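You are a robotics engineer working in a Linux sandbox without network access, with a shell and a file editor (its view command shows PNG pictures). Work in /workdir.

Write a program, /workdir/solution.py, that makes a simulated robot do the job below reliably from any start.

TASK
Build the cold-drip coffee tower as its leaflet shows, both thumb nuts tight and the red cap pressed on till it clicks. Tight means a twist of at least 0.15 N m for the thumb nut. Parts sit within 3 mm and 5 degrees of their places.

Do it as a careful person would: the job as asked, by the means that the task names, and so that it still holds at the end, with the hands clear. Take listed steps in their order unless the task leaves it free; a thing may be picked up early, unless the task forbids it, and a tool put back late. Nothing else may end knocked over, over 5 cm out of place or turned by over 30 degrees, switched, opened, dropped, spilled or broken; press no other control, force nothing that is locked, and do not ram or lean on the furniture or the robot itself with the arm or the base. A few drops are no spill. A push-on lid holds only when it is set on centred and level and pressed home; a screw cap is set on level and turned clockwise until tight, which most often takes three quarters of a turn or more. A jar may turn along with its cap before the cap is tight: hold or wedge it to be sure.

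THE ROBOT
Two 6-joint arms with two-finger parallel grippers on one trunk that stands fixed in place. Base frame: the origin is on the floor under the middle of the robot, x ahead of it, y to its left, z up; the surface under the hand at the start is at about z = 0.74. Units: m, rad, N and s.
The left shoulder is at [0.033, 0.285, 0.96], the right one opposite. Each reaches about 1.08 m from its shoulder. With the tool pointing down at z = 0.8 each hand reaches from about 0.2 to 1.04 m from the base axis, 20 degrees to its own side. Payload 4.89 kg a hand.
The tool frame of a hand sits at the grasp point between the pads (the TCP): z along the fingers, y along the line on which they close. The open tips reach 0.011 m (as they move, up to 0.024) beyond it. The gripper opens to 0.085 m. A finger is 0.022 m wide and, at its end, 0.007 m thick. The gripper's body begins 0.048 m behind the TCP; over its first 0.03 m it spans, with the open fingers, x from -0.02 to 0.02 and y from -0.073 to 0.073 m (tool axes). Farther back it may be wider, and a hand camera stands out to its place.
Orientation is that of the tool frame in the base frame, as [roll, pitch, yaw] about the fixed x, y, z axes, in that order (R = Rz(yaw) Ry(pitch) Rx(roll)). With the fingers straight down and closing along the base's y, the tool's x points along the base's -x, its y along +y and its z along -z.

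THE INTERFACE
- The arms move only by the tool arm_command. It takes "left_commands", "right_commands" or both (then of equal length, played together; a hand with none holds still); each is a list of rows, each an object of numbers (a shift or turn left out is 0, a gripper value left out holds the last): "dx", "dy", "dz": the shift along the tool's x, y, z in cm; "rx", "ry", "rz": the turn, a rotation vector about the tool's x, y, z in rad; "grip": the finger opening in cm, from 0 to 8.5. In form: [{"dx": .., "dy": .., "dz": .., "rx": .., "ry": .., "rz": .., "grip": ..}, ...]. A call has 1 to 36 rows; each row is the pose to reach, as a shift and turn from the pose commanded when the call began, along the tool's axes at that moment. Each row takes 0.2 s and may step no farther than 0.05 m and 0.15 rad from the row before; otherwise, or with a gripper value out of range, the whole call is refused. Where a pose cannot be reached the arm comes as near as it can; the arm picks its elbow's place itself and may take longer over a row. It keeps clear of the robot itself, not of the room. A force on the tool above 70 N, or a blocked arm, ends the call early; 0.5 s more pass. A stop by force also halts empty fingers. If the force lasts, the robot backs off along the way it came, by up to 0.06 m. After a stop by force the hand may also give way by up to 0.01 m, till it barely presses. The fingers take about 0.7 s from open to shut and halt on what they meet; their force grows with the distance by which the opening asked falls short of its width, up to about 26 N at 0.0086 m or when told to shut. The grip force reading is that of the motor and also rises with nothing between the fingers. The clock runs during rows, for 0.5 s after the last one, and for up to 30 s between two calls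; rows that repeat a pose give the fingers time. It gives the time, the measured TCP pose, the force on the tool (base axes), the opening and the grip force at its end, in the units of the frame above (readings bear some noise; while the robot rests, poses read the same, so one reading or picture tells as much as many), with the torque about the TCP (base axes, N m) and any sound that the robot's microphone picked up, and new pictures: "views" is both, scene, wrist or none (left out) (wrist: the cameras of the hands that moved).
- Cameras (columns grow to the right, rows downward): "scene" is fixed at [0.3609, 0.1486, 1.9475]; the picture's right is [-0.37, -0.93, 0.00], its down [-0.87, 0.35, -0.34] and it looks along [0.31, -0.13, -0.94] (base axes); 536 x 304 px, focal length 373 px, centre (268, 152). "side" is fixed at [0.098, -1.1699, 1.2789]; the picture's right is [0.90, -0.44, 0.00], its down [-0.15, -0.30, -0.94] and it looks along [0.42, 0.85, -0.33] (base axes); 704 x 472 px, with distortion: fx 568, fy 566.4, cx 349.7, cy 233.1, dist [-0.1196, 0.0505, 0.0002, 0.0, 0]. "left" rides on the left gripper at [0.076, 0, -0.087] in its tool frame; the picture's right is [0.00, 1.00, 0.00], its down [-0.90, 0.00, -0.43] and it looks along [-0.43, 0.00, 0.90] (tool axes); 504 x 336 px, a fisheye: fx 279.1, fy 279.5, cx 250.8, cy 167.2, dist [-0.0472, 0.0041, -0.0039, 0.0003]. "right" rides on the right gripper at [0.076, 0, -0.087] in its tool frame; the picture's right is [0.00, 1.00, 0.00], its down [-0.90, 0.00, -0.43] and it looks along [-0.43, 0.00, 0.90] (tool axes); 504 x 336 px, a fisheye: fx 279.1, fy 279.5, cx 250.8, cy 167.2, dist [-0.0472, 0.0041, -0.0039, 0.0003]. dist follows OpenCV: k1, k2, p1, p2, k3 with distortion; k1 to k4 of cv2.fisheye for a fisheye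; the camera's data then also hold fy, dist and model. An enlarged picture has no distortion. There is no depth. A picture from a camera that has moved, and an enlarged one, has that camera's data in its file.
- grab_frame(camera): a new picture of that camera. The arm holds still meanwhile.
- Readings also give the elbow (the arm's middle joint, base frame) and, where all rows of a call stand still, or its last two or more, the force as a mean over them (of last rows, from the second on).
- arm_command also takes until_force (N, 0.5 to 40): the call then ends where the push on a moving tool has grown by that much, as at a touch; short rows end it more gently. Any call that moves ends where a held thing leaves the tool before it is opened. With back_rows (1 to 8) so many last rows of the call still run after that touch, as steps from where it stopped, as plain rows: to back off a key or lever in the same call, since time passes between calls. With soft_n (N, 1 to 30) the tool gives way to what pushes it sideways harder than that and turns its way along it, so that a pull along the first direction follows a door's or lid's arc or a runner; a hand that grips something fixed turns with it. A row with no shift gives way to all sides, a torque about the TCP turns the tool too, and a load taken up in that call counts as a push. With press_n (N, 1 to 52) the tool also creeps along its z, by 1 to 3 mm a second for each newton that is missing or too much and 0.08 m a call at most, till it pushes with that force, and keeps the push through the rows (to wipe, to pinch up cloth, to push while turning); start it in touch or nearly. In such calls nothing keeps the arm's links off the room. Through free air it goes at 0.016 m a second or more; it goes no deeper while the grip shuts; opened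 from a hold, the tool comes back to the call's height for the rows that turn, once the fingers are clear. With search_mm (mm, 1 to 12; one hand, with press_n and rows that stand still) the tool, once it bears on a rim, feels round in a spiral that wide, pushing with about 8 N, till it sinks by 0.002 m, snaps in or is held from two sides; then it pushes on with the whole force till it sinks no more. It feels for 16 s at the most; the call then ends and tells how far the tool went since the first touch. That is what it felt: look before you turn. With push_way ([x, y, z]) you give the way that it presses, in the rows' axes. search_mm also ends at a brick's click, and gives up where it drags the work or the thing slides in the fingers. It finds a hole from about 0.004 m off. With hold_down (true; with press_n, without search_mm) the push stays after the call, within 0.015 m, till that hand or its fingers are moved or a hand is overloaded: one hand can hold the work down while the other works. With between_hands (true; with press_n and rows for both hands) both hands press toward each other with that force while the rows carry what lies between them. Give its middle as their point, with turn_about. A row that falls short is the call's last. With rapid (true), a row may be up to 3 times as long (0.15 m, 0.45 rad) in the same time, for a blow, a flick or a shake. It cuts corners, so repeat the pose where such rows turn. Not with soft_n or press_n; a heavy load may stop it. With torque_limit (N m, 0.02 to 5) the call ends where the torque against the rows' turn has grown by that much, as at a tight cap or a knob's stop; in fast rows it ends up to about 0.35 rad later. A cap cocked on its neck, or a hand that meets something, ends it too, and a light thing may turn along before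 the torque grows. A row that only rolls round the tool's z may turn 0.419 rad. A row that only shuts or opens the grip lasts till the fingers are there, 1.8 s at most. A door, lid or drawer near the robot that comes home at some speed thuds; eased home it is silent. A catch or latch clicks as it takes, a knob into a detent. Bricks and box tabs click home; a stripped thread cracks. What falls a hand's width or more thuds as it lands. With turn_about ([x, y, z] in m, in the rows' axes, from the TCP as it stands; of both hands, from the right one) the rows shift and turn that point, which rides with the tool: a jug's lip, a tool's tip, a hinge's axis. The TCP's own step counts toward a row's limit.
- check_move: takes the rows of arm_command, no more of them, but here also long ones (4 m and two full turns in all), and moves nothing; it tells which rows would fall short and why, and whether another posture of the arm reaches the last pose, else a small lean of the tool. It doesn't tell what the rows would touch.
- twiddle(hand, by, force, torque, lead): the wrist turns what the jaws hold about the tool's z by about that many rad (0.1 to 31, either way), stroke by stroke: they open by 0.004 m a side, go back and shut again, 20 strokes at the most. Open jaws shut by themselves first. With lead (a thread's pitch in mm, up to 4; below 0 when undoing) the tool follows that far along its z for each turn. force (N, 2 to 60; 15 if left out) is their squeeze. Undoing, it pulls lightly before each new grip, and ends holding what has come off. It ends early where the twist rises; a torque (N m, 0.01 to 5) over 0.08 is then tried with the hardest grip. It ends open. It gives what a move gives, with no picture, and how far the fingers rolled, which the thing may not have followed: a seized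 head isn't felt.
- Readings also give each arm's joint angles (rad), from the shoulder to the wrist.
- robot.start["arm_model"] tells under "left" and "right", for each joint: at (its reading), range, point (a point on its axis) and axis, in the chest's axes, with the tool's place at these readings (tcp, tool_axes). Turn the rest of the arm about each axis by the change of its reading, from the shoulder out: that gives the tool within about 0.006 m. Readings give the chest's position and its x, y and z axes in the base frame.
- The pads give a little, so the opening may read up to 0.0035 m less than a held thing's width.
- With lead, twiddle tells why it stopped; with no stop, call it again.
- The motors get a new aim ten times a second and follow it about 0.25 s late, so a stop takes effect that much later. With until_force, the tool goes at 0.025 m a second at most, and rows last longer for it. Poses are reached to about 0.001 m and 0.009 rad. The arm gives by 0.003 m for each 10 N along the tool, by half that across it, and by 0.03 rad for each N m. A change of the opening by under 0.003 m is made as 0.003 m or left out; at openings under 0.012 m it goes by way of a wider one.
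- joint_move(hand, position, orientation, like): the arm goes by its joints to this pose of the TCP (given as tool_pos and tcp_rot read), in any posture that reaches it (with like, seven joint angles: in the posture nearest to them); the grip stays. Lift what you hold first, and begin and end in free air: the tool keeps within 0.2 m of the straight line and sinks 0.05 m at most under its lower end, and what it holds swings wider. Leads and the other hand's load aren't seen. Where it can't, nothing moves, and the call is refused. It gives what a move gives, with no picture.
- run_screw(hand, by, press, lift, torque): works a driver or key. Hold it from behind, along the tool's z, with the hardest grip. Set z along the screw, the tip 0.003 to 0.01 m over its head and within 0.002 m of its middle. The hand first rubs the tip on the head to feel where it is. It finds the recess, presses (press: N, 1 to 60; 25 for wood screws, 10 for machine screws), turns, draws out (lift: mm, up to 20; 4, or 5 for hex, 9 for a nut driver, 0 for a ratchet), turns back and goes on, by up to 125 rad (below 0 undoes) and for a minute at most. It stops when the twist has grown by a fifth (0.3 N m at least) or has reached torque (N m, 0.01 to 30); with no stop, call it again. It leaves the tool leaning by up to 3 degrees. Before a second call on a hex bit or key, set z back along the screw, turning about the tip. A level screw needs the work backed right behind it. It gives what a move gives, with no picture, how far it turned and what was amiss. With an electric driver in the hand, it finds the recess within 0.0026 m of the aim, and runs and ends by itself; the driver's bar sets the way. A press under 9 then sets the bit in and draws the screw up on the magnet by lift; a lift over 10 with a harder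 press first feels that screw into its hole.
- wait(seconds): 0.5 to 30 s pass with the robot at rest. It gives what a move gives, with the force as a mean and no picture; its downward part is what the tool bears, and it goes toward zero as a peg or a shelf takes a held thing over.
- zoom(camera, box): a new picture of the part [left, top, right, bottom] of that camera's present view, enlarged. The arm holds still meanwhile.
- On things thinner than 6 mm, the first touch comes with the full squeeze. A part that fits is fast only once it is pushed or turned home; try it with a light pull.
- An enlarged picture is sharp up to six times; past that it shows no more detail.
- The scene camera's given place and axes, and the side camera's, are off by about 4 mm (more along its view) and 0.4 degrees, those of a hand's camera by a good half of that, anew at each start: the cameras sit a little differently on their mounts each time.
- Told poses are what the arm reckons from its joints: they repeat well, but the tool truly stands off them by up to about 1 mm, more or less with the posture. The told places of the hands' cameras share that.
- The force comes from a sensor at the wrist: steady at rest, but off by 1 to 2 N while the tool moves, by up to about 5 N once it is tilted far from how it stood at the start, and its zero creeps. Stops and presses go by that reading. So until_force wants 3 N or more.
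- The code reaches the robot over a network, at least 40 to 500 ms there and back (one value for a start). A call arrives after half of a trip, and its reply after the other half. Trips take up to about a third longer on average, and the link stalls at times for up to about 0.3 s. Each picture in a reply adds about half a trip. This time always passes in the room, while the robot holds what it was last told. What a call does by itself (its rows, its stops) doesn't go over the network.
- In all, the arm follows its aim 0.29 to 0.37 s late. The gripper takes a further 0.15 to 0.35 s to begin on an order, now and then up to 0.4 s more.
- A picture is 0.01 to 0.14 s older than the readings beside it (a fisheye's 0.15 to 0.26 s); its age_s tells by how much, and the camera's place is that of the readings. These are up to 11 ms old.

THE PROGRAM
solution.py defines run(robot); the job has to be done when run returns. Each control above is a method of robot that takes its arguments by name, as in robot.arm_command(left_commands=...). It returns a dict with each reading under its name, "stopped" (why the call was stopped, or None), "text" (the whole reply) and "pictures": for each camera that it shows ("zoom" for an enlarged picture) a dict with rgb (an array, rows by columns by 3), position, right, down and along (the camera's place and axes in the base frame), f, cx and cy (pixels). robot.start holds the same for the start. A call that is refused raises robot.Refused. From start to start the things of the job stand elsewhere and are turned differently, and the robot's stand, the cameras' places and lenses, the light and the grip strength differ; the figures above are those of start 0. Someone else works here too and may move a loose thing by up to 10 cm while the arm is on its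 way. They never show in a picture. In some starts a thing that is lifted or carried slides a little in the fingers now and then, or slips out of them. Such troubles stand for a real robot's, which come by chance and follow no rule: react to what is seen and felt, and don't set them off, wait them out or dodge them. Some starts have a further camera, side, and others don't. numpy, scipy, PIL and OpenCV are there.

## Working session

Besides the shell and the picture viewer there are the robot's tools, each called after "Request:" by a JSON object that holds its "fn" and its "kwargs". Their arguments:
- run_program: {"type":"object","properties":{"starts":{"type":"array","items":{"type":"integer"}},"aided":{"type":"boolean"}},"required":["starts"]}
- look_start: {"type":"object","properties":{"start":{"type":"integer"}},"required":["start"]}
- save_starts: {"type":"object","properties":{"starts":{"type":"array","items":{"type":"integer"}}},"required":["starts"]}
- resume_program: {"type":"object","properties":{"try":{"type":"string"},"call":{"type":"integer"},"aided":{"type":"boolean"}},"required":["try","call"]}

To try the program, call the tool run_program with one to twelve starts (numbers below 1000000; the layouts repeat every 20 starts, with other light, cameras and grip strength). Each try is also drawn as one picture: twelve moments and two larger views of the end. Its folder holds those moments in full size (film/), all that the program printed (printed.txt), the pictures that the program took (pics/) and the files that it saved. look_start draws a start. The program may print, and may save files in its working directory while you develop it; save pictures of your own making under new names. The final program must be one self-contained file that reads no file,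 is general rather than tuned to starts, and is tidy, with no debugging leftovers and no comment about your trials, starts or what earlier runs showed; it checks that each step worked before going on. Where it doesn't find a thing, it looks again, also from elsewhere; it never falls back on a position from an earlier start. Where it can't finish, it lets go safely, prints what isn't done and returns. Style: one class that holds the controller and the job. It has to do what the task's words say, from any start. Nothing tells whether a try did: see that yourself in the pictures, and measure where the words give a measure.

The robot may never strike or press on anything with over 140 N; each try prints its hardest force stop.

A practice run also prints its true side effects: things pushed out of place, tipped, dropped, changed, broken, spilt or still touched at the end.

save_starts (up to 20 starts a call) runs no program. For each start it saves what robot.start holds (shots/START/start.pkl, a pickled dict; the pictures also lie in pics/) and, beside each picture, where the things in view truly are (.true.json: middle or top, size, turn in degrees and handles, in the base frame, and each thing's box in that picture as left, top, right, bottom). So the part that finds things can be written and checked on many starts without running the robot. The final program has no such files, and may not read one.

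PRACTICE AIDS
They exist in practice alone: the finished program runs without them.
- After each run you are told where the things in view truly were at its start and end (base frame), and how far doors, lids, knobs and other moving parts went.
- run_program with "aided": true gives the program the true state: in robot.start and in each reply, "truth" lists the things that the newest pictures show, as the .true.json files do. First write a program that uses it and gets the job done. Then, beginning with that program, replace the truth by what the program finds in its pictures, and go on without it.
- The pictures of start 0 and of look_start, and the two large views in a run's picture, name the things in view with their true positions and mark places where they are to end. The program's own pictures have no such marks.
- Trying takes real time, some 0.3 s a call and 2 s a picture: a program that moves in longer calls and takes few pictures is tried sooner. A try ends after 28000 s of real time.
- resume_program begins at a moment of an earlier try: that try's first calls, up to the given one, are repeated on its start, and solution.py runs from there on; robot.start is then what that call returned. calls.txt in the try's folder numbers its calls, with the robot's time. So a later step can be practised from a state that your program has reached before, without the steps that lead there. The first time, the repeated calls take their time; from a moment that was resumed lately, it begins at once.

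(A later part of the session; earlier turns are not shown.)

```bash
cd /workdir && sed -n 420,820p core.py
```

```text
    """The level shift within reach that lays most edge points on edges of the pictures."""
    width = strengths.shape[1] // 2
    pixels = max(1.5, width / 20)
    blurred = ndimage.gaussian_filter1d(np.pad(strengths, ((0, 0), (1, 1))), 0.6 * pixels, axis=1)
    blurred[:, [0, -1]] = 0
    count = int(reach * np.percentile(abs(motion[:, :2]), 90) / pixels) + 1
    slides = np.stack(np.meshgrid(*[np.linspace(-reach, reach, 2 * count + 1)] * 2), -1).reshape(-1, 2)
    columns = np.clip(np.rint(slides @ motion[:, :2].T).astype(int) + width + 1, 0, 2 * width + 2)
    scores = blurred[np.arange(len(blurred)), columns].sum(1) * (1 - 0.1 * ((slides / reach) ** 2).sum(1))
    return np.r_[slides[scores.argmax()], 0, 0, 0, 0]


def fisheye(tool, points):
    """Roughly where the camera of a hand at this pose shows the points."""
    rays = carried(np.linalg.inv(tool @ CAMERA), points)
    out = np.hypot(rays[:, 0], rays[:, 1]) + 1e-9
    angle = np.arctan2(out, rays[:, 2])
    return rays[:, :2] * (279.3 * angle * (1 - 0.047 * angle ** 2) / out)[:, None] + [251, 167]


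def arm_state(hand, poses):
    """The arm's spare reach, its wrist's roll and points of its wrist at these tool poses."""
    side, along = SIDES[hand], poses[..., :3, 2]
    shoulder = np.array([0.06, 0.42 * side, 0.96])
    wrist = poses[..., :3, 3] - 0.242 * along - shoulder
    span = np.maximum(np.hypot(wrist[..., 0], wrist[..., 1]), 0.14)
    plane = np.arctan2(wrist[..., 1], wrist[..., 0]) + side * np.arcsin(0.134 / span)
    across = np.stack([-np.sin(plane), np.cos(plane), 0 * plane], -1)
    link = np.cross(along, across)
    link /= np.linalg.norm(link, axis=-1, keepdims=True)
    joints = np.stack([wrist - 0.1 * link + offset * side * across for offset in (0, 0.067, 0.134)], -2)
    return Record(spare=0.817 - np.linalg.norm(joints[..., 2, :], axis=-1), joints=joints + shoulder,
                  roll=np.arctan2((poses[..., :3, 1] * link).sum(-1), -(poses[..., :3, 0] * link).sum(-1)))


def reachable(hand, poses, margin=0.012):
    arm = arm_state(hand, poses)
    return (arm.spare > margin) & (abs(arm.roll) < 3.02 - 10 * margin)


def wrist_room(heights, hand, poses):
    """How far the wrist stays above a map of heights at these tool poses."""
    below = np.array([(x, y, -2.4) for x in range(-2, 3) for y in range(-2, 3)]) * 0.025
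    points = arm_state(hand, poses).joints[..., None, :] + below
    return (points[..., 2] - heights[cells_of(points)]).min((-2, -1))


class TowerBuilder:
    """The controller and the job. A step that goes wrong raises RuntimeError and is tried again."""

    def __init__(self, robot):
        self.robot = robot
        self.readings = dict(robot.start)
        self.mounts = {hand: np.eye(4) for hand in SIDES}
        self.tints = {hand: np.zeros(3) for hand in SIDES}
        self.trays = {}
        self.pegs = []
        self.middle = None
        self.things = []
        self.tower = {}
        self.last_seen = {}
        self.failed_grips = []
        self.mistakes = []
        self.sounds = []
        self.load = None

    # ---- The robot ----

    def call(self, control, **arguments):
        reply = getattr(self.robot, control)(**arguments)
        self.readings.update(reply)
        self.sounds += [line for line in reply['text'].splitlines() if line.startswith('heard')]
        load = self.load
        if load:
            load.part.pose = self.tool(load.hand) @ load.offset
            if 'left the tool' in str(reply.get('stopped')) or self.opening(load.hand) < 0.4 * load.width:
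                self.load = None
                self.forget(load.part)
                raise RuntimeError('it slipped out of the fingers')
        return reply

    def tool(self, hand):
        pose = shift(*self.readings[hand + '_tool_pos'])
        pose[:3, :3] = Rotation.from_euler('xyz', self.readings[hand + '_tcp_rot']).as_matrix()
        return pose

    def opening(self, hand):
        return float(np.clip(self.readings[hand + '_grip_width'], 0, 0.085))

    def follow(self, hand, poses, opening=None, **options):
        """Moves the tool through the poses, a row each; gives the reason if it was stopped."""
        start = self.tool(hand)
        for first in range(0, len(poses), 22):
            back, rows = np.linalg.inv(start), []
            for start in poses[first:first + 22]:
                step = difference(back @ start, np.eye(4)) * [100, 100, 100, 1, 1, 1]
                rows.append(dict(zip(('dx', 'dy', 'dz', 'rx', 'ry', 'rz'), map(float, step))))
                if opening is not None:
                    rows[-1]['grip'] = float(opening * 100)
            stopped = self.call('arm_command', **{hand + '_commands': rows}, **options)['stopped']
            if stopped:
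                return stopped
        return None

    def line(self, hand, goal):
        """Poses straight from the tool to goal, rolling the way round that the wrist allows."""
        start = self.tool(hand)
        change = start[:3, :3].T @ goal[:3, :3]
        roll = np.arctan2(change[1, 0] - change[0, 1], change[0, 0] + change[1, 1])
        way = difference(goal @ turn(z=-roll), start)
        for roll in (roll, roll - np.copysign(2 * np.pi, roll)):
            count = int(max(np.linalg.norm(way[:3]) * 100, np.linalg.norm(way[3:]) * 20, abs(roll) * 20))
            poses = np.array([nudged(start, way * t) @ turn(z=roll * t)
                              for t in np.linspace(0, 1, count + 2)])
            if abs(np.diff(arm_state(hand, poses).roll)).max() < np.pi:
                break
        return poses

    def glide(self, hand, poses, opening=None):
        """Runs along densely set poses, easing in and out."""
        poses = [self.tool(hand), *poses[1:]]
        steps = np.array([difference(b, a) for a, b in zip(poses, poses[1:])])
        rows = np.maximum(np.linalg.norm(steps[:, :3], axis=1) / 0.04,
                          np.linalg.norm(steps[:, 3:], axis=1) / 0.125)
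        passed = np.r_[0, np.cumsum(rows + 1e-9)]
        count = int(np.ceil(passed[-1])) + 2
        pace = np.minimum(np.minimum(np.arange(count) + 1, np.arange(count, 0, -1)), 2.5)
        marks = np.interp(np.cumsum(pace) / pace.sum() * passed[-1], passed, np.arange(len(poses)))
        marks = np.minimum(marks, len(steps) - 1e-9)
        stopped = self.follow(hand, [nudged(poses[int(m)], steps[int(m)] * (m % 1)) for m in marks], opening)
        if stopped:
            raise RuntimeError(stopped)

    def move(self, hand, goal, opening=None):
        self.glide(hand, self.line(hand, goal), opening)

    def rise(self, hand, height):
        self.move(hand, shift(z=height) @ self.tool(hand))

    def feel(self, hand, goal, step=0.004, force=4.5):
        """Goes straight to goal in short steps, but no farther than the first touch, which it tells."""
        start = self.tool(hand)
        way = difference(goal, start)
        count = int(max(np.linalg.norm(way[:3]) / step, np.linalg.norm(way[3:]) / 0.04)) + 1
        return self.follow(hand, [nudged(start, way * (i + 1) / count) for i in range(count)], until_force=force)

    def press(self, hand, force, **options):
        """Presses straight down for two seconds."""
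        down = [float(value) for value in -self.tool(hand)[2, :3]]
        self.follow(hand, [self.tool(hand)] * 10, press_n=force, push_way=down, **options)

    def grip(self, hand, opening):
        self.follow(hand, [self.tool(hand)], opening)

    def bulk(self, hand, opening):
        """Points all over the hand and what it holds, in the tool frame."""
        points = hand_points(round(opening, 3))
        if self.load and self.load.hand == hand:
            return np.vstack([points, carried(self.load.offset, surface(self.load.part.kind, 4))])
        return points

    def obstacles(self, spared=None):
        """A map of the heights of all that stands on the table, with the leaflet behind the trays."""
        held = self.load and self.load.part
        trays = self.heights(self.trays.values())
        trays[cv2.erode(trays, np.ones((5, 5))) > TABLE + 0.005] = TABLE + 0.004
        others = [thing for thing in self.things if thing is not spared and thing is not held]
        heights = np.maximum(trays, self.heights(others + self.pegs))
        farthest = max((tray.pose[0, 3] for tray in self.trays.values()), default=1)
        behind = CORNER[0] + np.arange(CELLS[0]) * CELL - farthest
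        return np.maximum(heights, TABLE + np.minimum(1.5 * (behind - 0.21), 0.26)[:, None]).astype(np.float32)

    def travel(self, hand, goal, opening=None):
        """Takes the hand over everything to goal, or to a safe height above it."""
        heights = np.maximum(widened(self.obstacles(), 7), TABLE + 0.11) + 0.015
        points = self.bulk(hand, max(opening or 0, self.opening(hand)))
        straight = self.line(hand, goal)
        count = np.arange(len(straight))
        inward = np.array([0.06, 0.42 * SIDES[hand]]) - straight[:, :2, 3]
        for bow in (0, 0.06, 0.12, 0.2):
            poses = straight.copy()
            poses[:, :2, 3] += inward * bow * np.sin(np.pi * count / count[-1])[:, None]
            room = np.minimum(headroom(heights, poses, points), wrist_room(heights, hand, poses))
            safe = poses[:, 2, 3] - np.minimum(room, 0)
            crest = np.minimum(np.maximum.accumulate(safe), np.maximum.accumulate(safe[::-1])[::-1])
            poses[:, 2, 3] = (crest - 0.015 * np.maximum(abs(count - count[:, None]) - 2, 0)).max(1)
            if reachable(hand, poses[1:-1], 0.003).all():
                break
        climb, drop = poses[0, 2, 3] - straight[0, 2, 3], poses[-1, 2, 3] - safe[-1]
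        if climb > 0.002:
            self.rise(hand, climb)
        self.glide(hand, poses, opening)
        if drop > 0.002:
            self.rise(hand, -drop)

    def park(self, hand):
        goal = hand_pose([0.45, 0.45 * SIDES[hand], 1.1], 0)
        if np.linalg.norm(difference(self.tool(hand), goal)) > 0.03:
            self.travel(hand, goal, 0.085)

    def make_way(self, hand):
        """Parks the other hand."""
        self.park(next(other for other in SIDES if other != hand))

    # ---- Pictures ----

    def enlarge(self, hand, box):
        picture = self.call('zoom', camera=hand, box=[float(edge) for edge in box])['pictures']['zoom']
        return self.view(hand, picture)

    def view(self, hand, picture):
        told = shift(*picture['position'])
        axes = np.array([picture['right'], picture['down'], picture['along']]).T
        told[:3, :3] = Rotation.from_matrix(axes).as_matrix()
        lens = np.array([[picture['f'], 0, picture['cx'] - 0.5],
                         [0, picture.get('fy', picture['f']), picture['cy'] - 0.5], [0, 0, 1]])
        image = cv2.GaussianBlur(np.log(np.asarray(picture['rgb'], np.float32) + 25), (0, 0), 0.9)
        grain = 2.2 * np.percentile(np.linalg.norm(np.diff(cv2.blur(image, (1, 7)), axis=1), axis=2), 40) + 0.001
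        return Record(hand=hand, told=told, lens=lens, image=image, grain=grain,
                      white=np.percentile(image[::4, ::4].mean(2), 80),
                      tool=self.tool(hand), opening=self.opening(hand))

    def look(self, hand, *things):
        """An enlarged picture that takes in these things."""
        pixels = fisheye(self.tool(hand), np.vstack([carried(thing.pose, surface(thing.kind, 10)) for thing in things]))
        low, high = np.clip([pixels.min(0), pixels.max(0)], 0, [504, 336])
        half = np.minimum(max(np.max(high - low) / 2 + 12, 42), [252, 168])
        middle = np.clip((low + high) / 2, half, [504, 336] - half)
        return self.enlarge(hand, np.r_[middle - half, middle + half])

    def circle(self, hand, things, stations=((0.09, -0.9), (0.09, 0.9))):
        """Pictures of the things from stations above them, each a distance and a roll of the hand."""
        self.make_way(hand)
        points = np.vstack([carried(thing.pose, surface(thing.kind, 5)) for thing in things])
        aim, views = [*points[:, :2].mean(0), points[:, 2].max()], []
        outward = np.arctan2(aim[1] - 0.42 * SIDES[hand], aim[0] - 0.06)
        for distance, roll in stations:
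            poses = np.array([hand_pose(aim, outward, lean) @ shift(z=-distance) @ turn(z=roll)
                              for lean in np.arange(0, 0.8, 0.1)])
            self.travel(hand, poses[np.r_[reachable(hand, poses[:-1]), True].argmax()], 0.085)
            views.append(self.look(hand, *things))
        return views

    def camera(self, view):
        return view.told @ self.mounts[view.hand]

    def project(self, view, points):
        rays = carried(np.linalg.inv(self.camera(view)), points) @ view.lens.T
        return rays[:, :2] / np.maximum(rays[:, 2:], 1e-6)

    def visible(self, thing, eye, tool, opening, step):
        """The edges of a thing that neither the fingers nor other things hide from the eye."""
        own_eye = carried(np.linalg.inv(thing.pose), eye[None])[0]
        points, ways = outline(SHAPES[thing.kind], own_eye / MM, step)
        points, ways = carried(thing.pose, points), ways @ thing.pose[:3, :3].T
        local = carried(np.linalg.inv(tool), np.vstack([points, eye]))
        entry, leave = spans(hand_boxes(opening)[:7], local[-1], local[:-1])
        hidden = ((entry < leave) & (entry < 0.995) & (leave > 0)).any(1)
        for other in self.things:
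            near = np.linalg.norm(other.pose[:2, 3] - thing.pose[:2, 3]) < 0.25
            if near and other is not thing:
                local = carried(np.linalg.inv(other.pose), np.vstack([points, eye])) / MM
                hidden |= hides(SHAPES[other.kind], local[:-1], local[-1])
        return points[~hidden], ways[~hidden]

    def edges(self, view, thing, width):
        """Looks across each edge of the thing in a picture, width pixels to either side.

        Gives how far each edge point moves as the thing is nudged, in pixels, and the offsets
        and strengths of the picture's own edges there.
        """
        eye = self.camera(view)[:3, 3]
        step = max(0.7, 5 * np.linalg.norm(middle_of(thing) - eye) / view.lens[0, 0] / MM)
        points, ways = self.visible(thing, eye, view.tool, view.opening, step)
        pixels = self.project(view, points)
        slopes = np.stack([self.project(view, points + axis * 1e-4) - pixels for axis in np.eye(3)], 2) / 1e-4
        along = np.einsum('nij,nj->ni', slopes, ways)
        lengths = np.linalg.norm(along, axis=1)
        kept = ((pixels > 3) & (pixels < np.array(view.image.shape[1::-1]) - 4)).all(1)
        kept &= np.diff(np.cumsum(lengths * step * MM) // 6, prepend=0) > 0
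        if kept.sum() < 12:
            return None
        points, pixels, slopes, along = points[kept], pixels[kept], slopes[kept], along[kept] / lengths[kept, None]
        across = along[:, ::-1] * [-1, 1]
        motion = np.einsum('ni,nij->nj', across, slopes)
        probes = pixels[:, None] + across[:, None] * np.arange(-width - 1.5, width + 2)[:, None]
        colours = sum(cv2.remap(view.image, (probes + along[:, None] * k).astype(np.float32), None,
                                cv2.INTER_LINEAR, borderMode=cv2.BORDER_REPLICATE) for k in (-3, -1, 1, 3))
        contrast = np.linalg.norm(np.diff(colours / 4, axis=1), axis=2)
        before, at, after = contrast[:, :-2], contrast[:, 1:-1], contrast[:, 2:]
        strengths = np.clip(1 - view.grain / (at + 1e-9), 0, 1) * (at >= before) * (at > after)
        fraction = 0.5 * (before - after) / np.minimum(before - 2 * at + after, -1e-9)
        offsets = np.arange(-width, width + 1) + np.clip(fraction, -0.5, 0.5)
        return np.c_[motion, np.cross(points - thing.pose[:3, 3], motion)], offsets, strengths

    def fit(self, thing, views, reach, spread):
        """Lays the thing's edges on the pictures, looking up to reach aside of its pose.

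        spread tells how far its height and its tilt may be off. Updates the pose and gives, for
        points evenly spaced along the edges, how well the pictures confirm each, from 0 to 1.
        """
        expected = thing.pose
        stiffness = np.array([0.02, 0.02, spread[0], spread[1], spread[1], 0.1]) ** -2.0
        for stage in range(3):
            scale = max(view.lens[0, 0] / np.linalg.norm(view.told[:3, 3] - expected[:3, 3]) for view in views)
            width = int(reach * scale * 1.3) + 4
            found = [edges for edges in (self.edges(view, thing, width) for view in views) if edges]
            if not found:
                thing.pose = expected
                return np.zeros(12)
            motion, offsets, strengths = map(np.vstack, zip(*found))
            change = best_slide(motion, strengths, reach) if stage < 2 else np.zeros(6)
            drift = difference(thing.pose, expected)
            for blur in np.geomspace(max(width / 8, 2), 0.8, 10):
                weights = strengths * np.exp(-0.5 * ((offsets - (motion @ change)[:, None]) / blur) ** 2)
                total = weights.sum(1)
                trust = motion.T * (total / (total + 0.25) * 30 / len(total))
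                targets = (weights * offsets).sum(1) / (total + 1e-9)
                change = np.linalg.solve(trust @ motion + np.diag(stiffness), trust @ targets - stiffness * drift)
            thing.pose = nudged(thing.pose, change)
            reach /= 3
        near = abs(offsets - (motion @ change)[:, None]) < 1.3
        return np.minimum((strengths * near).max(1) / 0.4, 1)

    def best_fit(self, thing, views, reach, spread, starts):
        """Fits from several poses, favouring the first; keeps the best and gives its share of confirmed edges."""
        results = []
        for thing.pose in (starts[0], *starts):
            support = self.fit(thing, views, reach, (spread[0], spread[1] if results else spread[1] / 8))
            on_table = settled(thing.kind, thing.pose, TABLE)
            if on_table[2, 3] > thing.pose[2, 3] + 0.0007:
                thing.pose = on_table
                support = self.fit(thing, views, reach / 2, (0.0002, spread[1] / 8))
            results.append(((support - 0.4 - 0.015 * min(len(results), 2)).sum(), support.mean(), thing.pose))
        _, quality, thing.pose = max(results, key=lambda result: result[0])
        return quality

    def confirm(self, thing, views, reach, spread, starts=()):
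        """Tells whether the pictures show the thing near its pose, and refines the pose if so."""
        before = thing.pose
        shown = self.best_fit(thing, views, reach, spread, [before, *starts]) > 0.48
        if not shown:
            thing.pose = before
        return shown

    # ---- Finding things ----

    def layer(self, view):
        """A picture as it would lie on the table, by millimetres, with the edges that no known thing explains."""
        camera, (height, width) = self.camera(view), view.image.shape[:2]
        eye, frame = camera[:3, 3], np.array([*product((0, width), (0, height), [1])]) @ np.linalg.inv(view.lens).T
        frame = np.clip(cast(eye, carried(camera, frame), TABLE), eye[:2] - 0.42, eye[:2] + 0.42)
        corner, size = frame.min(0), (np.ptp(frame, axis=0) / MM).astype(int) + 1
        plane = np.array([[0, MM, corner[0]], [MM, 0, corner[1]], [0, 0, TABLE], [0, 0, 1]])
        mapping = view.lens @ np.linalg.inv(camera)[:3] @ plane
        flat, seen = (cv2.warpPerspective(image, mapping, size[::-1], flags=cv2.WARP_INVERSE_MAP | cv2.INTER_LINEAR)
                      for image in (view.image, np.ones((height, width), np.float32)))
        seen = cv2.erode(seen, np.ones((7, 7)), borderValue=0) > 0.99

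        def marked(points):
            marks = np.zeros(size, np.uint8)
            marks[tuple(np.clip(np.rint((cast(eye, points, TABLE) - corner) / MM), 0, size - 1).astype(int).T)] = 1
            return widened(marks, 2)

        dx, dy = cv2.Sobel(flat, -1, 0, 1), cv2.Sobel(flat, -1, 1, 0)
        power, covered = (dx * dx + dy * dy).sum(2), np.zeros(size, np.uint8)
        weight = seen / (power + 12 * np.median(power[seen]) + 1e-4)
        for thing in [*self.trays.values(), *self.things]:
            weight *= 1 - marked(self.visible(thing, eye, view.tool, view.opening, 1.5)[0])
        for thing in self.things:
            covered |= marked(carried(thing.pose, surface(thing.kind, 3)))
        edges = np.dstack([(dx * dx - dy * dy).sum(2) * weight, 2 * (dx * dy).sum(2) * weight, seen])
        return Record(eye=eye, corner=corner, colours=self.colours(view, flat).astype(np.float16), covered=covered,
                      edges=cv2.GaussianBlur(edges.astype(np.float32), (0, 0), 1.0))

    def chart(self, views):
        return Record(views=views, layers=[self.layer(view) for view in views], spectra={})

    def spectrum(self, chart, level):
        """The spectrum of all the pictures' edges, taken to lie this many cells above the table."""
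        if level not in chart.spectra:
            total = sum(raised(layer, layer.edges, TABLE + level * CELL) for layer in chart.layers)
            chart.spectra[level] = fft.fft2((total[..., 0] + 1j * total[..., 1]) / np.maximum(total[..., 2], 1))
        return chart.spectra[level]

    def guesses(self, chart, kind, rests, count):
        """The poses at which a shape's edges best match the chart, from its resting poses."""
        best, choice = np.zeros(CELLS), np.zeros(CELLS, int)
        for number, rest in enumerate(rests):
            points, ways = outline(SHAPES[kind], np.linalg.inv(rest)[:3, 2] * 2000 + [0.1, 0, 0], 1.0)
            points, ways = carried(rest, points), ways @ rest[:3, :3].T
            cells = np.rint((points - [0, 0, TABLE]) / CELL).astype(int)
            cells[:, 2] = cells[:, 2] // 2 * 2
            normals = (ways[:, 1] - 1j * ways[:, 0]) ** 2
            total = 0
            for level in np.unique(cells[abs(normals) > 0.5, 2]):
                stencil, here = np.zeros(CELLS, np.complex64), cells[:, 2] == level
                np.add.at(stencil, tuple(cells[here, :2].T), normals[here])
                total = total + self.spectrum(chart, level) * fft.fft2(stencil).conj()
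            match = fft.ifft2(total).real / abs(normals).sum()
            choice[match > best] = number
```

```bash
cd /workdir && sed -n 820,1230p core.py
```

```text
            choice[match > best] = number
            best = np.maximum(best, match)
        tops = best * (best == ndimage.maximum_filter(best, 3))
        return [(best[tuple(peak)], shift(*(CORNER + peak * CELL)) @ rests[choice[tuple(peak)]])
                for peak in peaks(tops, 4, count)]

    def spots(self, chart, kind, count):
        """The places on the table with the most unexplained edges in the colour of a kind of thing."""
        total = 0
        for layer in chart.layers:
            alike = widened(likeness(kind, layer.colours).astype(np.float32), 2)
            clear = layer.edges[..., 2] * (1 - 0.9 * layer.covered)
            signs = np.dstack([np.hypot(layer.edges[..., 0], layer.edges[..., 1]) * alike * clear, clear])
            total = total + raised(layer, signs.astype(np.float32), TABLE + 0.015)
        total = cv2.GaussianBlur(total, (0, 0), np.ptp(surface(kind, 5), axis=0).max() / 3.5 / CELL)
        places = CORNER + np.moveaxis(np.indices(CELLS), 0, 2) * CELL
        x, y = np.moveaxis(places - self.middle, 2, 0)
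        scores = total[..., 0] / (total[..., 1] + 0.5) * self.nearness(kind, places) * (x > -0.22) * (abs(y) < 0.6)
        scores *= np.where(self.obstacles() < TABLE + 0.03, 1, np.where(x < 0.2, 0.5, 0.1))
        return [places[tuple(peak)] for peak in peaks(scores, 30, count)]

    def matches(self, chart, kind, spot):
        """The poses near a spot, at any tilt, at which a shape's edges best match the chart."""
        level, lifts, size, reach = TABLE + 0.025, np.arange(0.001, 0.026, 0.006), 128, 24
        eyes, spectra, found = [], [], []
        for layer in chart.layers:
            edges = cv2.GaussianBlur(layer.edges * (1 - layer.covered[..., None] * np.float32([0.7, 0.7, 0])), (0, 0), 1.2)
            maps = np.array([raised(layer, edges, level + lift, spot - size / 2 * CELL, (size, size)) for lift in lifts])
            if maps[0, size // 2, size // 2, 2] > 0.5:
                eyes.append(layer.eye - [*spot, 0])
                spectra.append(fft.fft2(maps[..., 0] + 1j * maps[..., 1]))
        near, spectra = slice(size // 2 - reach, size // 2 + reach + 1), np.array(spectra)
        for pose in attitudes(kind) if eyes else ():
            stencils = np.zeros((len(eyes), size, size), np.complex64)
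            for eye, stencil in zip(eyes, stencils):
                direction = (eye - [0, 0, level]) @ pose[:3, :3]
                points, ways = far_outline(kind, *np.rint(6 * direction / np.linalg.norm(direction)))
                places = cast(eye, carried(pose, points), level)
                ways = (cast(eye, carried(pose, points + ways * MM), level) - places) @ [-1j, 1] / MM
                np.add.at(stencil, tuple(np.rint(places / CELL).astype(int).T), ways ** 2 / (abs(ways) + 0.01))
            match = fft.ifft2((spectra * fft.fft2(stencils).conj()[:, None]).sum(0)).real[:, near, near]
            lift, *cell = np.unravel_index(match.argmax(), match.shape)
            found.append((match.max() / np.sqrt(abs(stencils).sum()),
                          shift(*spot + (np.array(cell) - reach) * CELL, lifts[lift]) @ pose))
        best = []
        for _, pose in sorted(found, key=lambda entry: -entry[0]):
            if len(best) < 8 and all(np.linalg.norm(difference(pose, other) * [20, 20, 20, 1, 1, 0]) > 0.25 for other in best):
                best.append(pose)
        return best

    def heights(self, things):
        """A map of how high these things stand."""
        heights = np.full(CELLS, TABLE, np.float32)
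        for thing in things:
            points = carried(thing.pose, surface(thing.kind, 1.4))
            np.maximum.at(heights, cells_of(points), points[:, 2].astype(np.float32))
        return heights

    def colours(self, view, values):
        """Values of a picture as colours like those in COLOURS."""
        red, green, blue = np.moveaxis(values, -1, 0)
        return np.stack([red - green, blue - green, (red + green + blue) / 3 - view.white], -1) - self.tints[view.hand]

    def colour(self, views, thing):
        """The thing's colour over the area that it covers in the pictures, or None if none shows it."""
        points, found = carried(thing.pose, surface(thing.kind, 3)), []
        for view in views:
            pixels = np.rint(self.project(view, points)).astype(int)
            pixels = pixels[((pixels >= 0) & (pixels < view.image.shape[1::-1])).all(1)]
            if len(pixels) > 0.3 * len(points):
                columns, rows = pixels[np.unique(pixels // 6 @ [1, 1000], return_index=True)[1]].T
                found.append(self.colours(view, view.image[rows, columns]))
        return np.median(np.vstack(found), 0) if found else None

    def nearness(self, kind, places):
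        """How near places are to where a kind of thing was lost, from 0 to 1."""
        away = places - self.last_seen[kind][:2, 3] if kind in self.last_seen else 0 * places
        return 1 / (1 + (away ** 2).sum(-1) / 0.2 ** 2)

    def is_apart(self, thing, others):
        """Tells whether the thing's foot stands beside the others, given as a map of heights."""
        points = carried(thing.pose, surface(thing.kind, 5))
        foot = points[points[:, 2] < points[:, 2].min() + 0.01]
        return (others[cells_of(foot)] > foot[:, 2] + 0.006).mean() < 0.25

    def find(self, chart, kind):
        """The best match for a kind of thing that stands upright in a tray, or None."""
        others, ranked = self.obstacles(), []
        for match, pose in self.guesses(chart, kind, rests(kind, 0, TABLE + (0.009 if 'shelf' in kind else 0.003)), 30):
            thing = Record(kind=kind, pose=pose)
            colour = self.colour(chart.views, thing)
            if colour is not None and self.is_apart(thing, others):
                ranked.append((match * likeness(kind, colour), thing))
        ranked.sort(key=lambda entry: -entry[0])
        found = []
        for match, thing in ranked[:4]:
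            if match > 0.5 * ranked[0][0]:
                starts = [thing.pose, settled(kind, thing.pose, TABLE)]
                quality = self.best_fit(thing, self.showing(chart.views, thing), 0.007, (0.004, 0.06), starts)
                thing.score = match ** 0.5 * quality ** 2
                if thing.score > 0.1 and self.is_apart(thing, others):
                    found.append(thing)
        return max(found, key=lambda thing: thing.score, default=None)

    def find_parts(self, chart):
        """Finds the parts that stand upright in the trays; of two claims to one spot the clearer wins."""
        finds = {kind: self.find(chart, kind) for kind in COLOURS}
        while any(finds.values()):
            part = max(filter(None, finds.values()), key=lambda part: part.score)
            if self.is_apart(part, self.heights(self.things)):
                self.things.append(part)
            finds[part.kind] = self.find(chart, part.kind) if part.kind in self.missing() else None

    def finds(self, chart, kind):
        """The likeliest things of a kind that the chart suggests, however they lie."""
        others, found = self.heights(self.things), []
        for number, spot in enumerate(self.spots(chart, kind, 20)):
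            if number >= 3 and any(thing.score > 0.4 for thing in found):
                break
            starts = self.matches(chart, kind, spot)
            if not starts:
                continue
            thing = Record(kind=kind, pose=starts[0])
            if np.linalg.norm(middle_of(thing)[:2] - spot) > 0.015:
                starts = self.matches(chart, kind, middle_of(thing)[:2]) or starts
            views = self.showing(chart.views, thing)
            quality = self.best_fit(thing, views, 0.007, (0.004, 0.08), starts) if views else 0
            colour = self.colour(views, thing)
            if colour is not None and self.is_apart(thing, others) and not is_among(thing, self.mistakes + found):
                thing.score = quality ** 2 * (likeness(kind, colour) * self.nearness(kind, thing.pose[:2, 3])) ** 0.5
                found.append(thing)
        return sorted(found, key=lambda thing: -thing.score)[:3]

    def showing(self, views, thing, share=0.15):
        """The pictures that take in at least this share of the thing."""
        points = carried(thing.pose, surface(thing.kind, 10))
        return [view for view in views if (abs(self.project(view, points) / view.image.shape[1::-1] - 0.5)
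                                           < 0.5).all(1).mean() > share]

    def find_tray(self, hand, views):
        """Measures the tray on a hand's side in that hand's pictures, finding it first if need be."""
        tray = self.trays.get(hand)
        if not tray or not self.confirm(tray, self.showing(views, tray), 0.005, (0.0002, 0.001)):
            (_, pose), = self.guesses(self.chart(views), 'tray', rests('tray', 0, TABLE), 1)
            tray = self.trays[hand] = Record(kind='tray', pose=pose)
            self.fit(tray, self.showing(views, tray), 0.005, (0.0002, 0.001))

    def solve_mount(self, hand, views, base):
        """Finds how the hand's camera truly sits, from pictures of the base; gives the misfit."""
        marks = np.array([(x, y, 0.022) for x in (-0.08, 0, 0.08) for y in (-0.05, 0.05)])
        seen = []
        for view in views:
            alone = Record(kind='base', pose=base.pose)
            if self.fit(alone, [view], 0.014, (0.005, 0.02)).mean() < 0.5:
                return np.inf
            seen.append(carried(np.linalg.inv(self.camera(view)) @ alone.pose, marks))

        def misfit(values):
            mount, pose = nudged(np.eye(4), values[:6]), nudged(base.pose, values[6:])
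            rays = [carried(np.linalg.inv(view.told @ mount) @ pose, marks) for view in views]
            errors = [(a[:, :2] / a[:, 2:] - b[:, :2] / b[:, 2:]) * a[:, 2:] / 0.0004 for a, b in zip(rays, seen)]
            return np.r_[np.ravel(errors), values / np.r_[[0.003] * 3, [0.005] * 3, 1, 1, 1e-5, 1e-4, 1e-4, 1]]

        best = optimize.least_squares(misfit, np.zeros(12), x_scale=0.001)
        self.mounts[hand], base.pose = nudged(np.eye(4), best.x[:6]), nudged(base.pose, best.x[6:])
        return 0.0004 * np.sqrt(np.mean(best.fun[:-12] ** 2))

    def survey(self, hand, wide=False):
        """Pictures from above of the hand's side of the table and of its middle."""
        self.make_way(hand)
        side, views = SIDES[hand], []
        for number in range(5):
            x = (0.54, 0.83)[number % 2] if wide else (0.66, 0.76)[number % 2]
            self.travel(hand, hand_pose([x, 0.065 + side * 0.14 * (4 - number), 1.08], side * np.pi / 2))
            views += [self.enlarge(hand, [left, 0, left + 196, 196]) for left in (70, 238)]
        return views

    def calibrate(self, hand, base):
        """Looks at the base from four sides to learn how the hand's camera sits."""
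        views = self.circle(hand, [base], ((0.215, 0), (0.095, 0), (0.095, 2.1), (0.095, -2.1)))
        self.rise(hand, 0.08)
        if self.solve_mount(hand, views, base) > 0.0006:
            raise RuntimeError('the base was not seen clearly')

    def base_guesses(self, views):
        return [pose for _, pose in self.guesses(self.chart(views), 'base', rests('base', 0, TABLE + 0.008), 4)]

    def take_stock(self):
        """Finds the base, the trays and the parts; on the way it learns each camera's place and tint."""
        self.park('left')
        surveys = {hand: self.survey(hand) for hand in SIDES}
        views = sum(surveys.values(), [])
        base = Record(kind='base', pose=self.base_guesses(views)[0])
        for hand in reversed(SIDES):
            self.calibrate(hand, base)
        chart = self.chart(views)
        for hand in SIDES:
            self.find_tray(hand, surveys[hand])
            self.tints[hand] += self.colour(surveys[hand], self.trays[hand])
        self.middle = np.mean([tray.pose[:2, 3] for tray in self.trays.values()], 0)
        self.things, self.tower = [base], {0: base}
        self.find_parts(chart)
        self.pegs = [Record(kind='peg', pose=part.pose) for part in self.loose() if part.kind in ON_PEGS]
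        for step in self.pending():
            self.search(step)

    def pending(self):
        return [step for step in STEPS if step.number not in self.tower]

    def loose(self):
        """The parts that have been found and are not yet built in."""
        return [thing for thing in self.things if not any(thing is other for other in self.tower.values())]

    def missing(self):
        """The kinds of the parts that are still to be found."""
        kinds = Counter(step.kind for step in self.pending()) - Counter(part.kind for part in self.loose())
        return list(kinds.elements())

    def forget(self, part):
        self.last_seen[part.kind] = part.pose
        self.things = [thing for thing in self.things if thing is not part]

    def agreement(self, thing, views):
        """The share of a thing's edges that the pictures confirm, each allowed its own small error."""
        return np.hstack([self.fit(Record(kind=thing.kind, pose=thing.pose), [view], 0.002, (0.001, 0.02))
                          for view in views]).mean()

    def recognise(self, thing, views):
        """Tells whether close pictures show the thing about where it is, in any attitude, and sets its pose."""
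        def alike():
            colour = self.colour(views, thing)
            return 0 if colour is None else likeness(thing.kind, colour)

        starts = self.matches(self.chart(views), thing.kind, middle_of(thing)[:2])
        self.best_fit(thing, views, 0.006, (0.004, 0.08), [thing.pose, *starts])
        if np.ptp(surface(thing.kind, 5), axis=0).max() < 0.06 and alike() > 0.15 and self.agreement(thing, views) < 0.72:
            # A small thing shows much the same outline however it lies.
            trials = [Record(kind=thing.kind, pose=pose) for pose in attitudes(thing.kind)]
            for trial in trials:
                trial.pose = shift(*middle_of(thing) - middle_of(trial)) @ trial.pose
                trial.score = (self.fit(trial, views, 0.005, (0.004, 0.12)) - 0.4).sum()
            starts = [trial.pose for trial in sorted(trials, key=lambda trial: -trial.score)[:10]]
            self.best_fit(thing, views, 0.004, (0.004, 0.12), [thing.pose, *starts])
        return alike() > 0.15 and self.agreement(thing, views) + 0.2 * alike() > 0.74

    def examine(self, find):
        """Looks at a find closely from three sides, and takes it on if it is there."""
        part = Record(kind=find.kind, pose=find.pose)
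        views = self.circle('left' if part.pose[1, 3] > 0.03 else 'right', [part], ((0.09, -1.8), (0.09, 0), (0.09, 1.8)))
        if self.recognise(part, views) and self.is_apart(part, self.heights(self.loose())):
            self.things.append(part)
        else:
            self.mistakes.append(find)

    def search(self, step):
        """Looks for the parts whose place is not known, in ever more pictures and at ever fainter signs."""
        toward = self.last_seen[step.kind][1, 3] - self.middle[1] if step.kind in self.last_seen else SIDES[step.hand]
        hands, finds = sorted(SIDES, key=lambda hand: -toward * SIDES[hand]), []
        for (wide, hand), least in zip(product((False, True), hands), (0.3, 0.15, 0.15, 0.08)):
            if step.kind not in self.missing():
                return
            views = self.survey(hand, wide)
            self.find_tray(hand, views)
            for part in self.loose():
                showing = self.showing(views, part, 0.9)
                if showing and not self.confirm(part, showing, 0.005, (0.001, 0.02)):
                    self.forget(part)
            chart = self.chart(views)
            finds += [find for kind in dict.fromkeys(self.missing()) for find in self.finds(chart, kind)]
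            for find in sorted(finds, key=lambda find: -find.score):
                if (find.score > least and find.kind in self.missing() and not is_among(find, self.mistakes)
                        and self.is_apart(find, self.heights(self.things))):
                    self.examine(find)

    def move_tower(self, pose):
        """Takes it that the base, with all that is built on it, has slid to this pose."""
        base = self.tower[0].pose
        change = nudged(base, difference(pose, base) * [1, 1, 0, 0, 0, 1]) @ np.linalg.inv(base)
        for thing in self.tower.values():
            thing.pose = change @ thing.pose

    def follow_tower(self, views):
        """Measures where the tower stands by its base; tells whether the pictures show that."""
        base = self.tower[0]
        before = base.pose
        shown = self.fit(base, views, 0.007, (0.001, 0.003)).mean() > 0.65
        after, base.pose = base.pose, before
        if shown:
            self.move_tower(after)
        return shown

    def find_tower(self, hand):
        """Finds the tower anew, not far from where it stood."""
        before, views = self.tower[0].pose, self.survey(hand)
        known, self.things = self.things, self.loose()
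        guesses, self.things = self.base_guesses(views), known
        for pose in guesses:
            self.move_tower(pose if pose[:3, 0] @ before[:3, 0] > 0 else pose @ turn(z=np.pi))
            if np.linalg.norm(pose[:2, 3] - before[:2, 3]) < 0.2 and self.follow_tower(self.showing(views, self.tower[0])):
                return
        self.move_tower(before)

    def check_tower(self, hand, step):
        """Measures the tower with empty hands; what the step builds on is built again if it is gone."""
        views = self.circle(hand, self.tower.values())
        if not self.follow_tower(views):
            self.find_tower(hand)
            views = self.circle(hand, self.tower.values())
        for number in filter(None, step.on):
            if not self.confirm(self.tower[number], views, 0.005, (0.002, 0.02)):
                self.forget(self.tower.pop(number))

    # ---- Planning ----

    def seat(self, step):
        """Where the step's part belongs, going by the parts that it sits on."""
        along = step.x - np.mean([STEPS[i].x for i in step.on])
        spots = np.array([self.tower[i].pose @ [along, 0, step.z - STEPS[i].z, 1] for i in step.on])
        x, y = spots[0, :2] - spots[-1, :2] if 'shelf' in step.kind else self.tower[0].pose[:2, 0]
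        return shift(*spots.mean(0)[:2], TABLE + step.z) @ turn(z=np.arctan2(y, x))

    def maps(self, part):
        """What a hand that goes for this part should keep above, and how much each matters."""
        heights, trays = self.obstacles(part), self.heights(self.trays.values())
        return [(20, widened(heights, 1)), (25, cv2.erode(heights, np.ones((3, 3)))), (3, widened(trays, 1)),
                (4, widened(heights, 2)), (1.5, widened(heights, 4)), (0.5, widened(heights, 7))]

    def awkwardness(self, hand, poses, opening, maps, lift):
        """What speaks against each tool pose: things in the way, reach up to lift above it, lean, roll."""
        lean, raised = np.arccos(np.clip(-poses[:, 2, 2], -1, 1)), shift(z=lift) @ poses
        arm = arm_state(hand, raised)
        cost = 0.15 * abs(arm.roll) + 30 * np.maximum(0.04 - arm.spare, 0) + 8 * np.maximum(lean - 0.8, 0)
        able = (lean < 1.02) & reachable(hand, poses) & reachable(hand, raised, 0.004)
        if maps:
            points = carried(poses[able], hand_points(round(opening, 3)))
            cells = cells_of(points)
            for weight, heights in maps:
                cost[able] += weight * np.clip((heights[cells] - points[..., 2]).max(-1) / 0.003, 0, 1)
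            cost[able] += 20 * (wrist_room(maps[-1][1], hand, poses[able]) < 0)
        return cost + NEVER * ~able

    def placing(self, hand, step, held, width, maps):
        """The cost of seating a part that is held by this tool pose, and the best turn of the seat."""
        seat = self.seat(step)
        entry = maps[0][1][cells_of(carried(seat, surface(step.kind, 5)))].max() - seat[2, 3]
        poses = seat @ spins(step.kind) @ held
        cost = self.awkwardness(hand, poses, width + 0.005, maps, entry + 0.02)
        ahead = shift(z=entry + 0.03) @ poses @ shift(x=-0.07)
        cost += 2 * ~reachable(hand, ahead) * ('shelf' not in step.kind) + 4 * (hand != step.hand)
        return cost.min(), spins(step.kind)[cost.argmin()]

    def least_placing(self, step, maps):
        """For each hand, the cost of seating the step's part with the best of all grips."""
        return {hand: min(grip.cost + self.placing(hand, step, grip.pose, grip.width, maps)[0]
                          for grip in grips(step.kind)) for hand in SIDES}

    def stands(self, step, found, maps):
        """Poses beside the trays, as upright as the part was found, and how ill each suits the next grip."""
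        spots = np.array([shift(*self.middle + [x, y]) for x in np.linspace(-0.14, 0.16, 9)
                          for y in (*np.linspace(-0.135, 0.135, 7), -0.515, 0.515)])
        turns = np.array([turn(z=heading) for heading in np.linspace(0, 2 * np.pi, 16, endpoint=False)])
        grip, points, least = grips(step.kind)[0], surface(step.kind, 8), self.least_placing(step, maps)
        poses, costs, top = [], [], [0, 0, GRIPS[step.kind][-1] * MM]
        for tilt in (tilt for tilt in tilts(step.kind)[:2] if np.cos(tilt) > found[2, 2] - 0.5):
            resting = (spots[:, None] @ turns @ rests(step.kind, tilt, TABLE)[0]).reshape(-1, 4, 4)
            hands = resting @ (hand_pose(top, 0, tilt - 0.8) @ shift(z=-0.03) if tilt else grip.pose)
            cost = np.min([self.awkwardness(hand, hands, grip.opening, maps, 0.1) + least[hand] for hand in SIDES], 0)
            cost = cost.reshape(len(spots), -1) - min(least.values())
            # The valve has no foot to stand on.
            cost = cost + 7 if tilt else cost.min(1, keepdims=True) + 0 * cost + NEVER * (step.kind == 'valve')
            x, y = np.moveaxis(carried(resting, points)[..., :2] - self.middle, 2, 0)
            crowded = headroom(widened(maps[-1][1], 7), resting, points) < -0.002
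            edge = np.minimum(x + 0.18, 0.565 - abs(y)).min(1)
            costs.append(cost.ravel() + NEVER * (crowded | (edge < 0)) + 50 * np.maximum(0.08 - edge, 0))
            poses.append(resting)
        return Record(poses=np.vstack(poses), costs=np.hstack(costs))

    def standing(self, hand, held, opening, stands, maps):
        """The cost of putting down a part that is held by this tool pose, and the best stand for it."""
        poses = stands.poses @ held
        likely = np.argsort(stands.costs + self.awkwardness(hand, poses, opening, [], 0.1))[:64]
        cost = stands.costs[likely] + self.awkwardness(hand, poses[likely], opening, maps, 0.1)
        return cost.min(), stands.poses[likely[cost.argmin()]]

    def failures(self, poses):
        """How many of the grips that have failed in this step each tool pose resembles."""
        return sum((np.linalg.norm(poses[:, :2, 3] - pose[:2, 3], axis=1) < 0.02) & (poses[:, 2, 3] < pose[2, 3] + 0.003)
                   & (abs((poses[:, :3, 1:3] * pose[:3, 1:3]).sum(1)) > 0.88).all(1) for pose in self.failed_grips)

    def best_grip(self, part, choices, maps, afterwards):
        """The hand and grip that cost least, counting what afterwards asks for getting rid of the part."""
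        best, poses = Record(total=np.inf), part.pose @ spins(part.kind)
        lift = max(TABLE + 0.13 - carried(part.pose, surface(part.kind, 5))[:, 2].min(), 0.03)
        for grip, hand in product(sorted(choices, key=lambda grip: grip.cost), SIDES):
            if grip.cost < best.total - 0.3:
                cost = grip.cost + self.awkwardness(hand, poses @ grip.pose, grip.opening, maps, lift)
                cost += 6 * self.failures(poses @ grip.pose)
                total = cost.min() + (afterwards(hand, grip) if cost.min() < min(best.total, NEVER) else NEVER)
                if total < best.total:
                    best = Record(total=total, hand=hand, part=part, pose=poses[cost.argmin()], grip=grip)
        return best

    def plan(self, step, part, detours):
        """How to take the part: straight to its seat, or else to a better place on the table."""
        maps = self.maps(part)
        choices = side_grips('valve') if part.kind == 'valve' and part.pose[2, 2] < 0.7 else grips(part.kind)
        plan = self.best_grip(part, choices, maps,
                              lambda hand, grip: self.placing(hand, step, grip.pose, grip.width, maps)[0])
        plan.direct = True
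        least = min(self.least_placing(step, maps).values()) if plan.total > 15 else 0
        if plan.total > least + 15:
```

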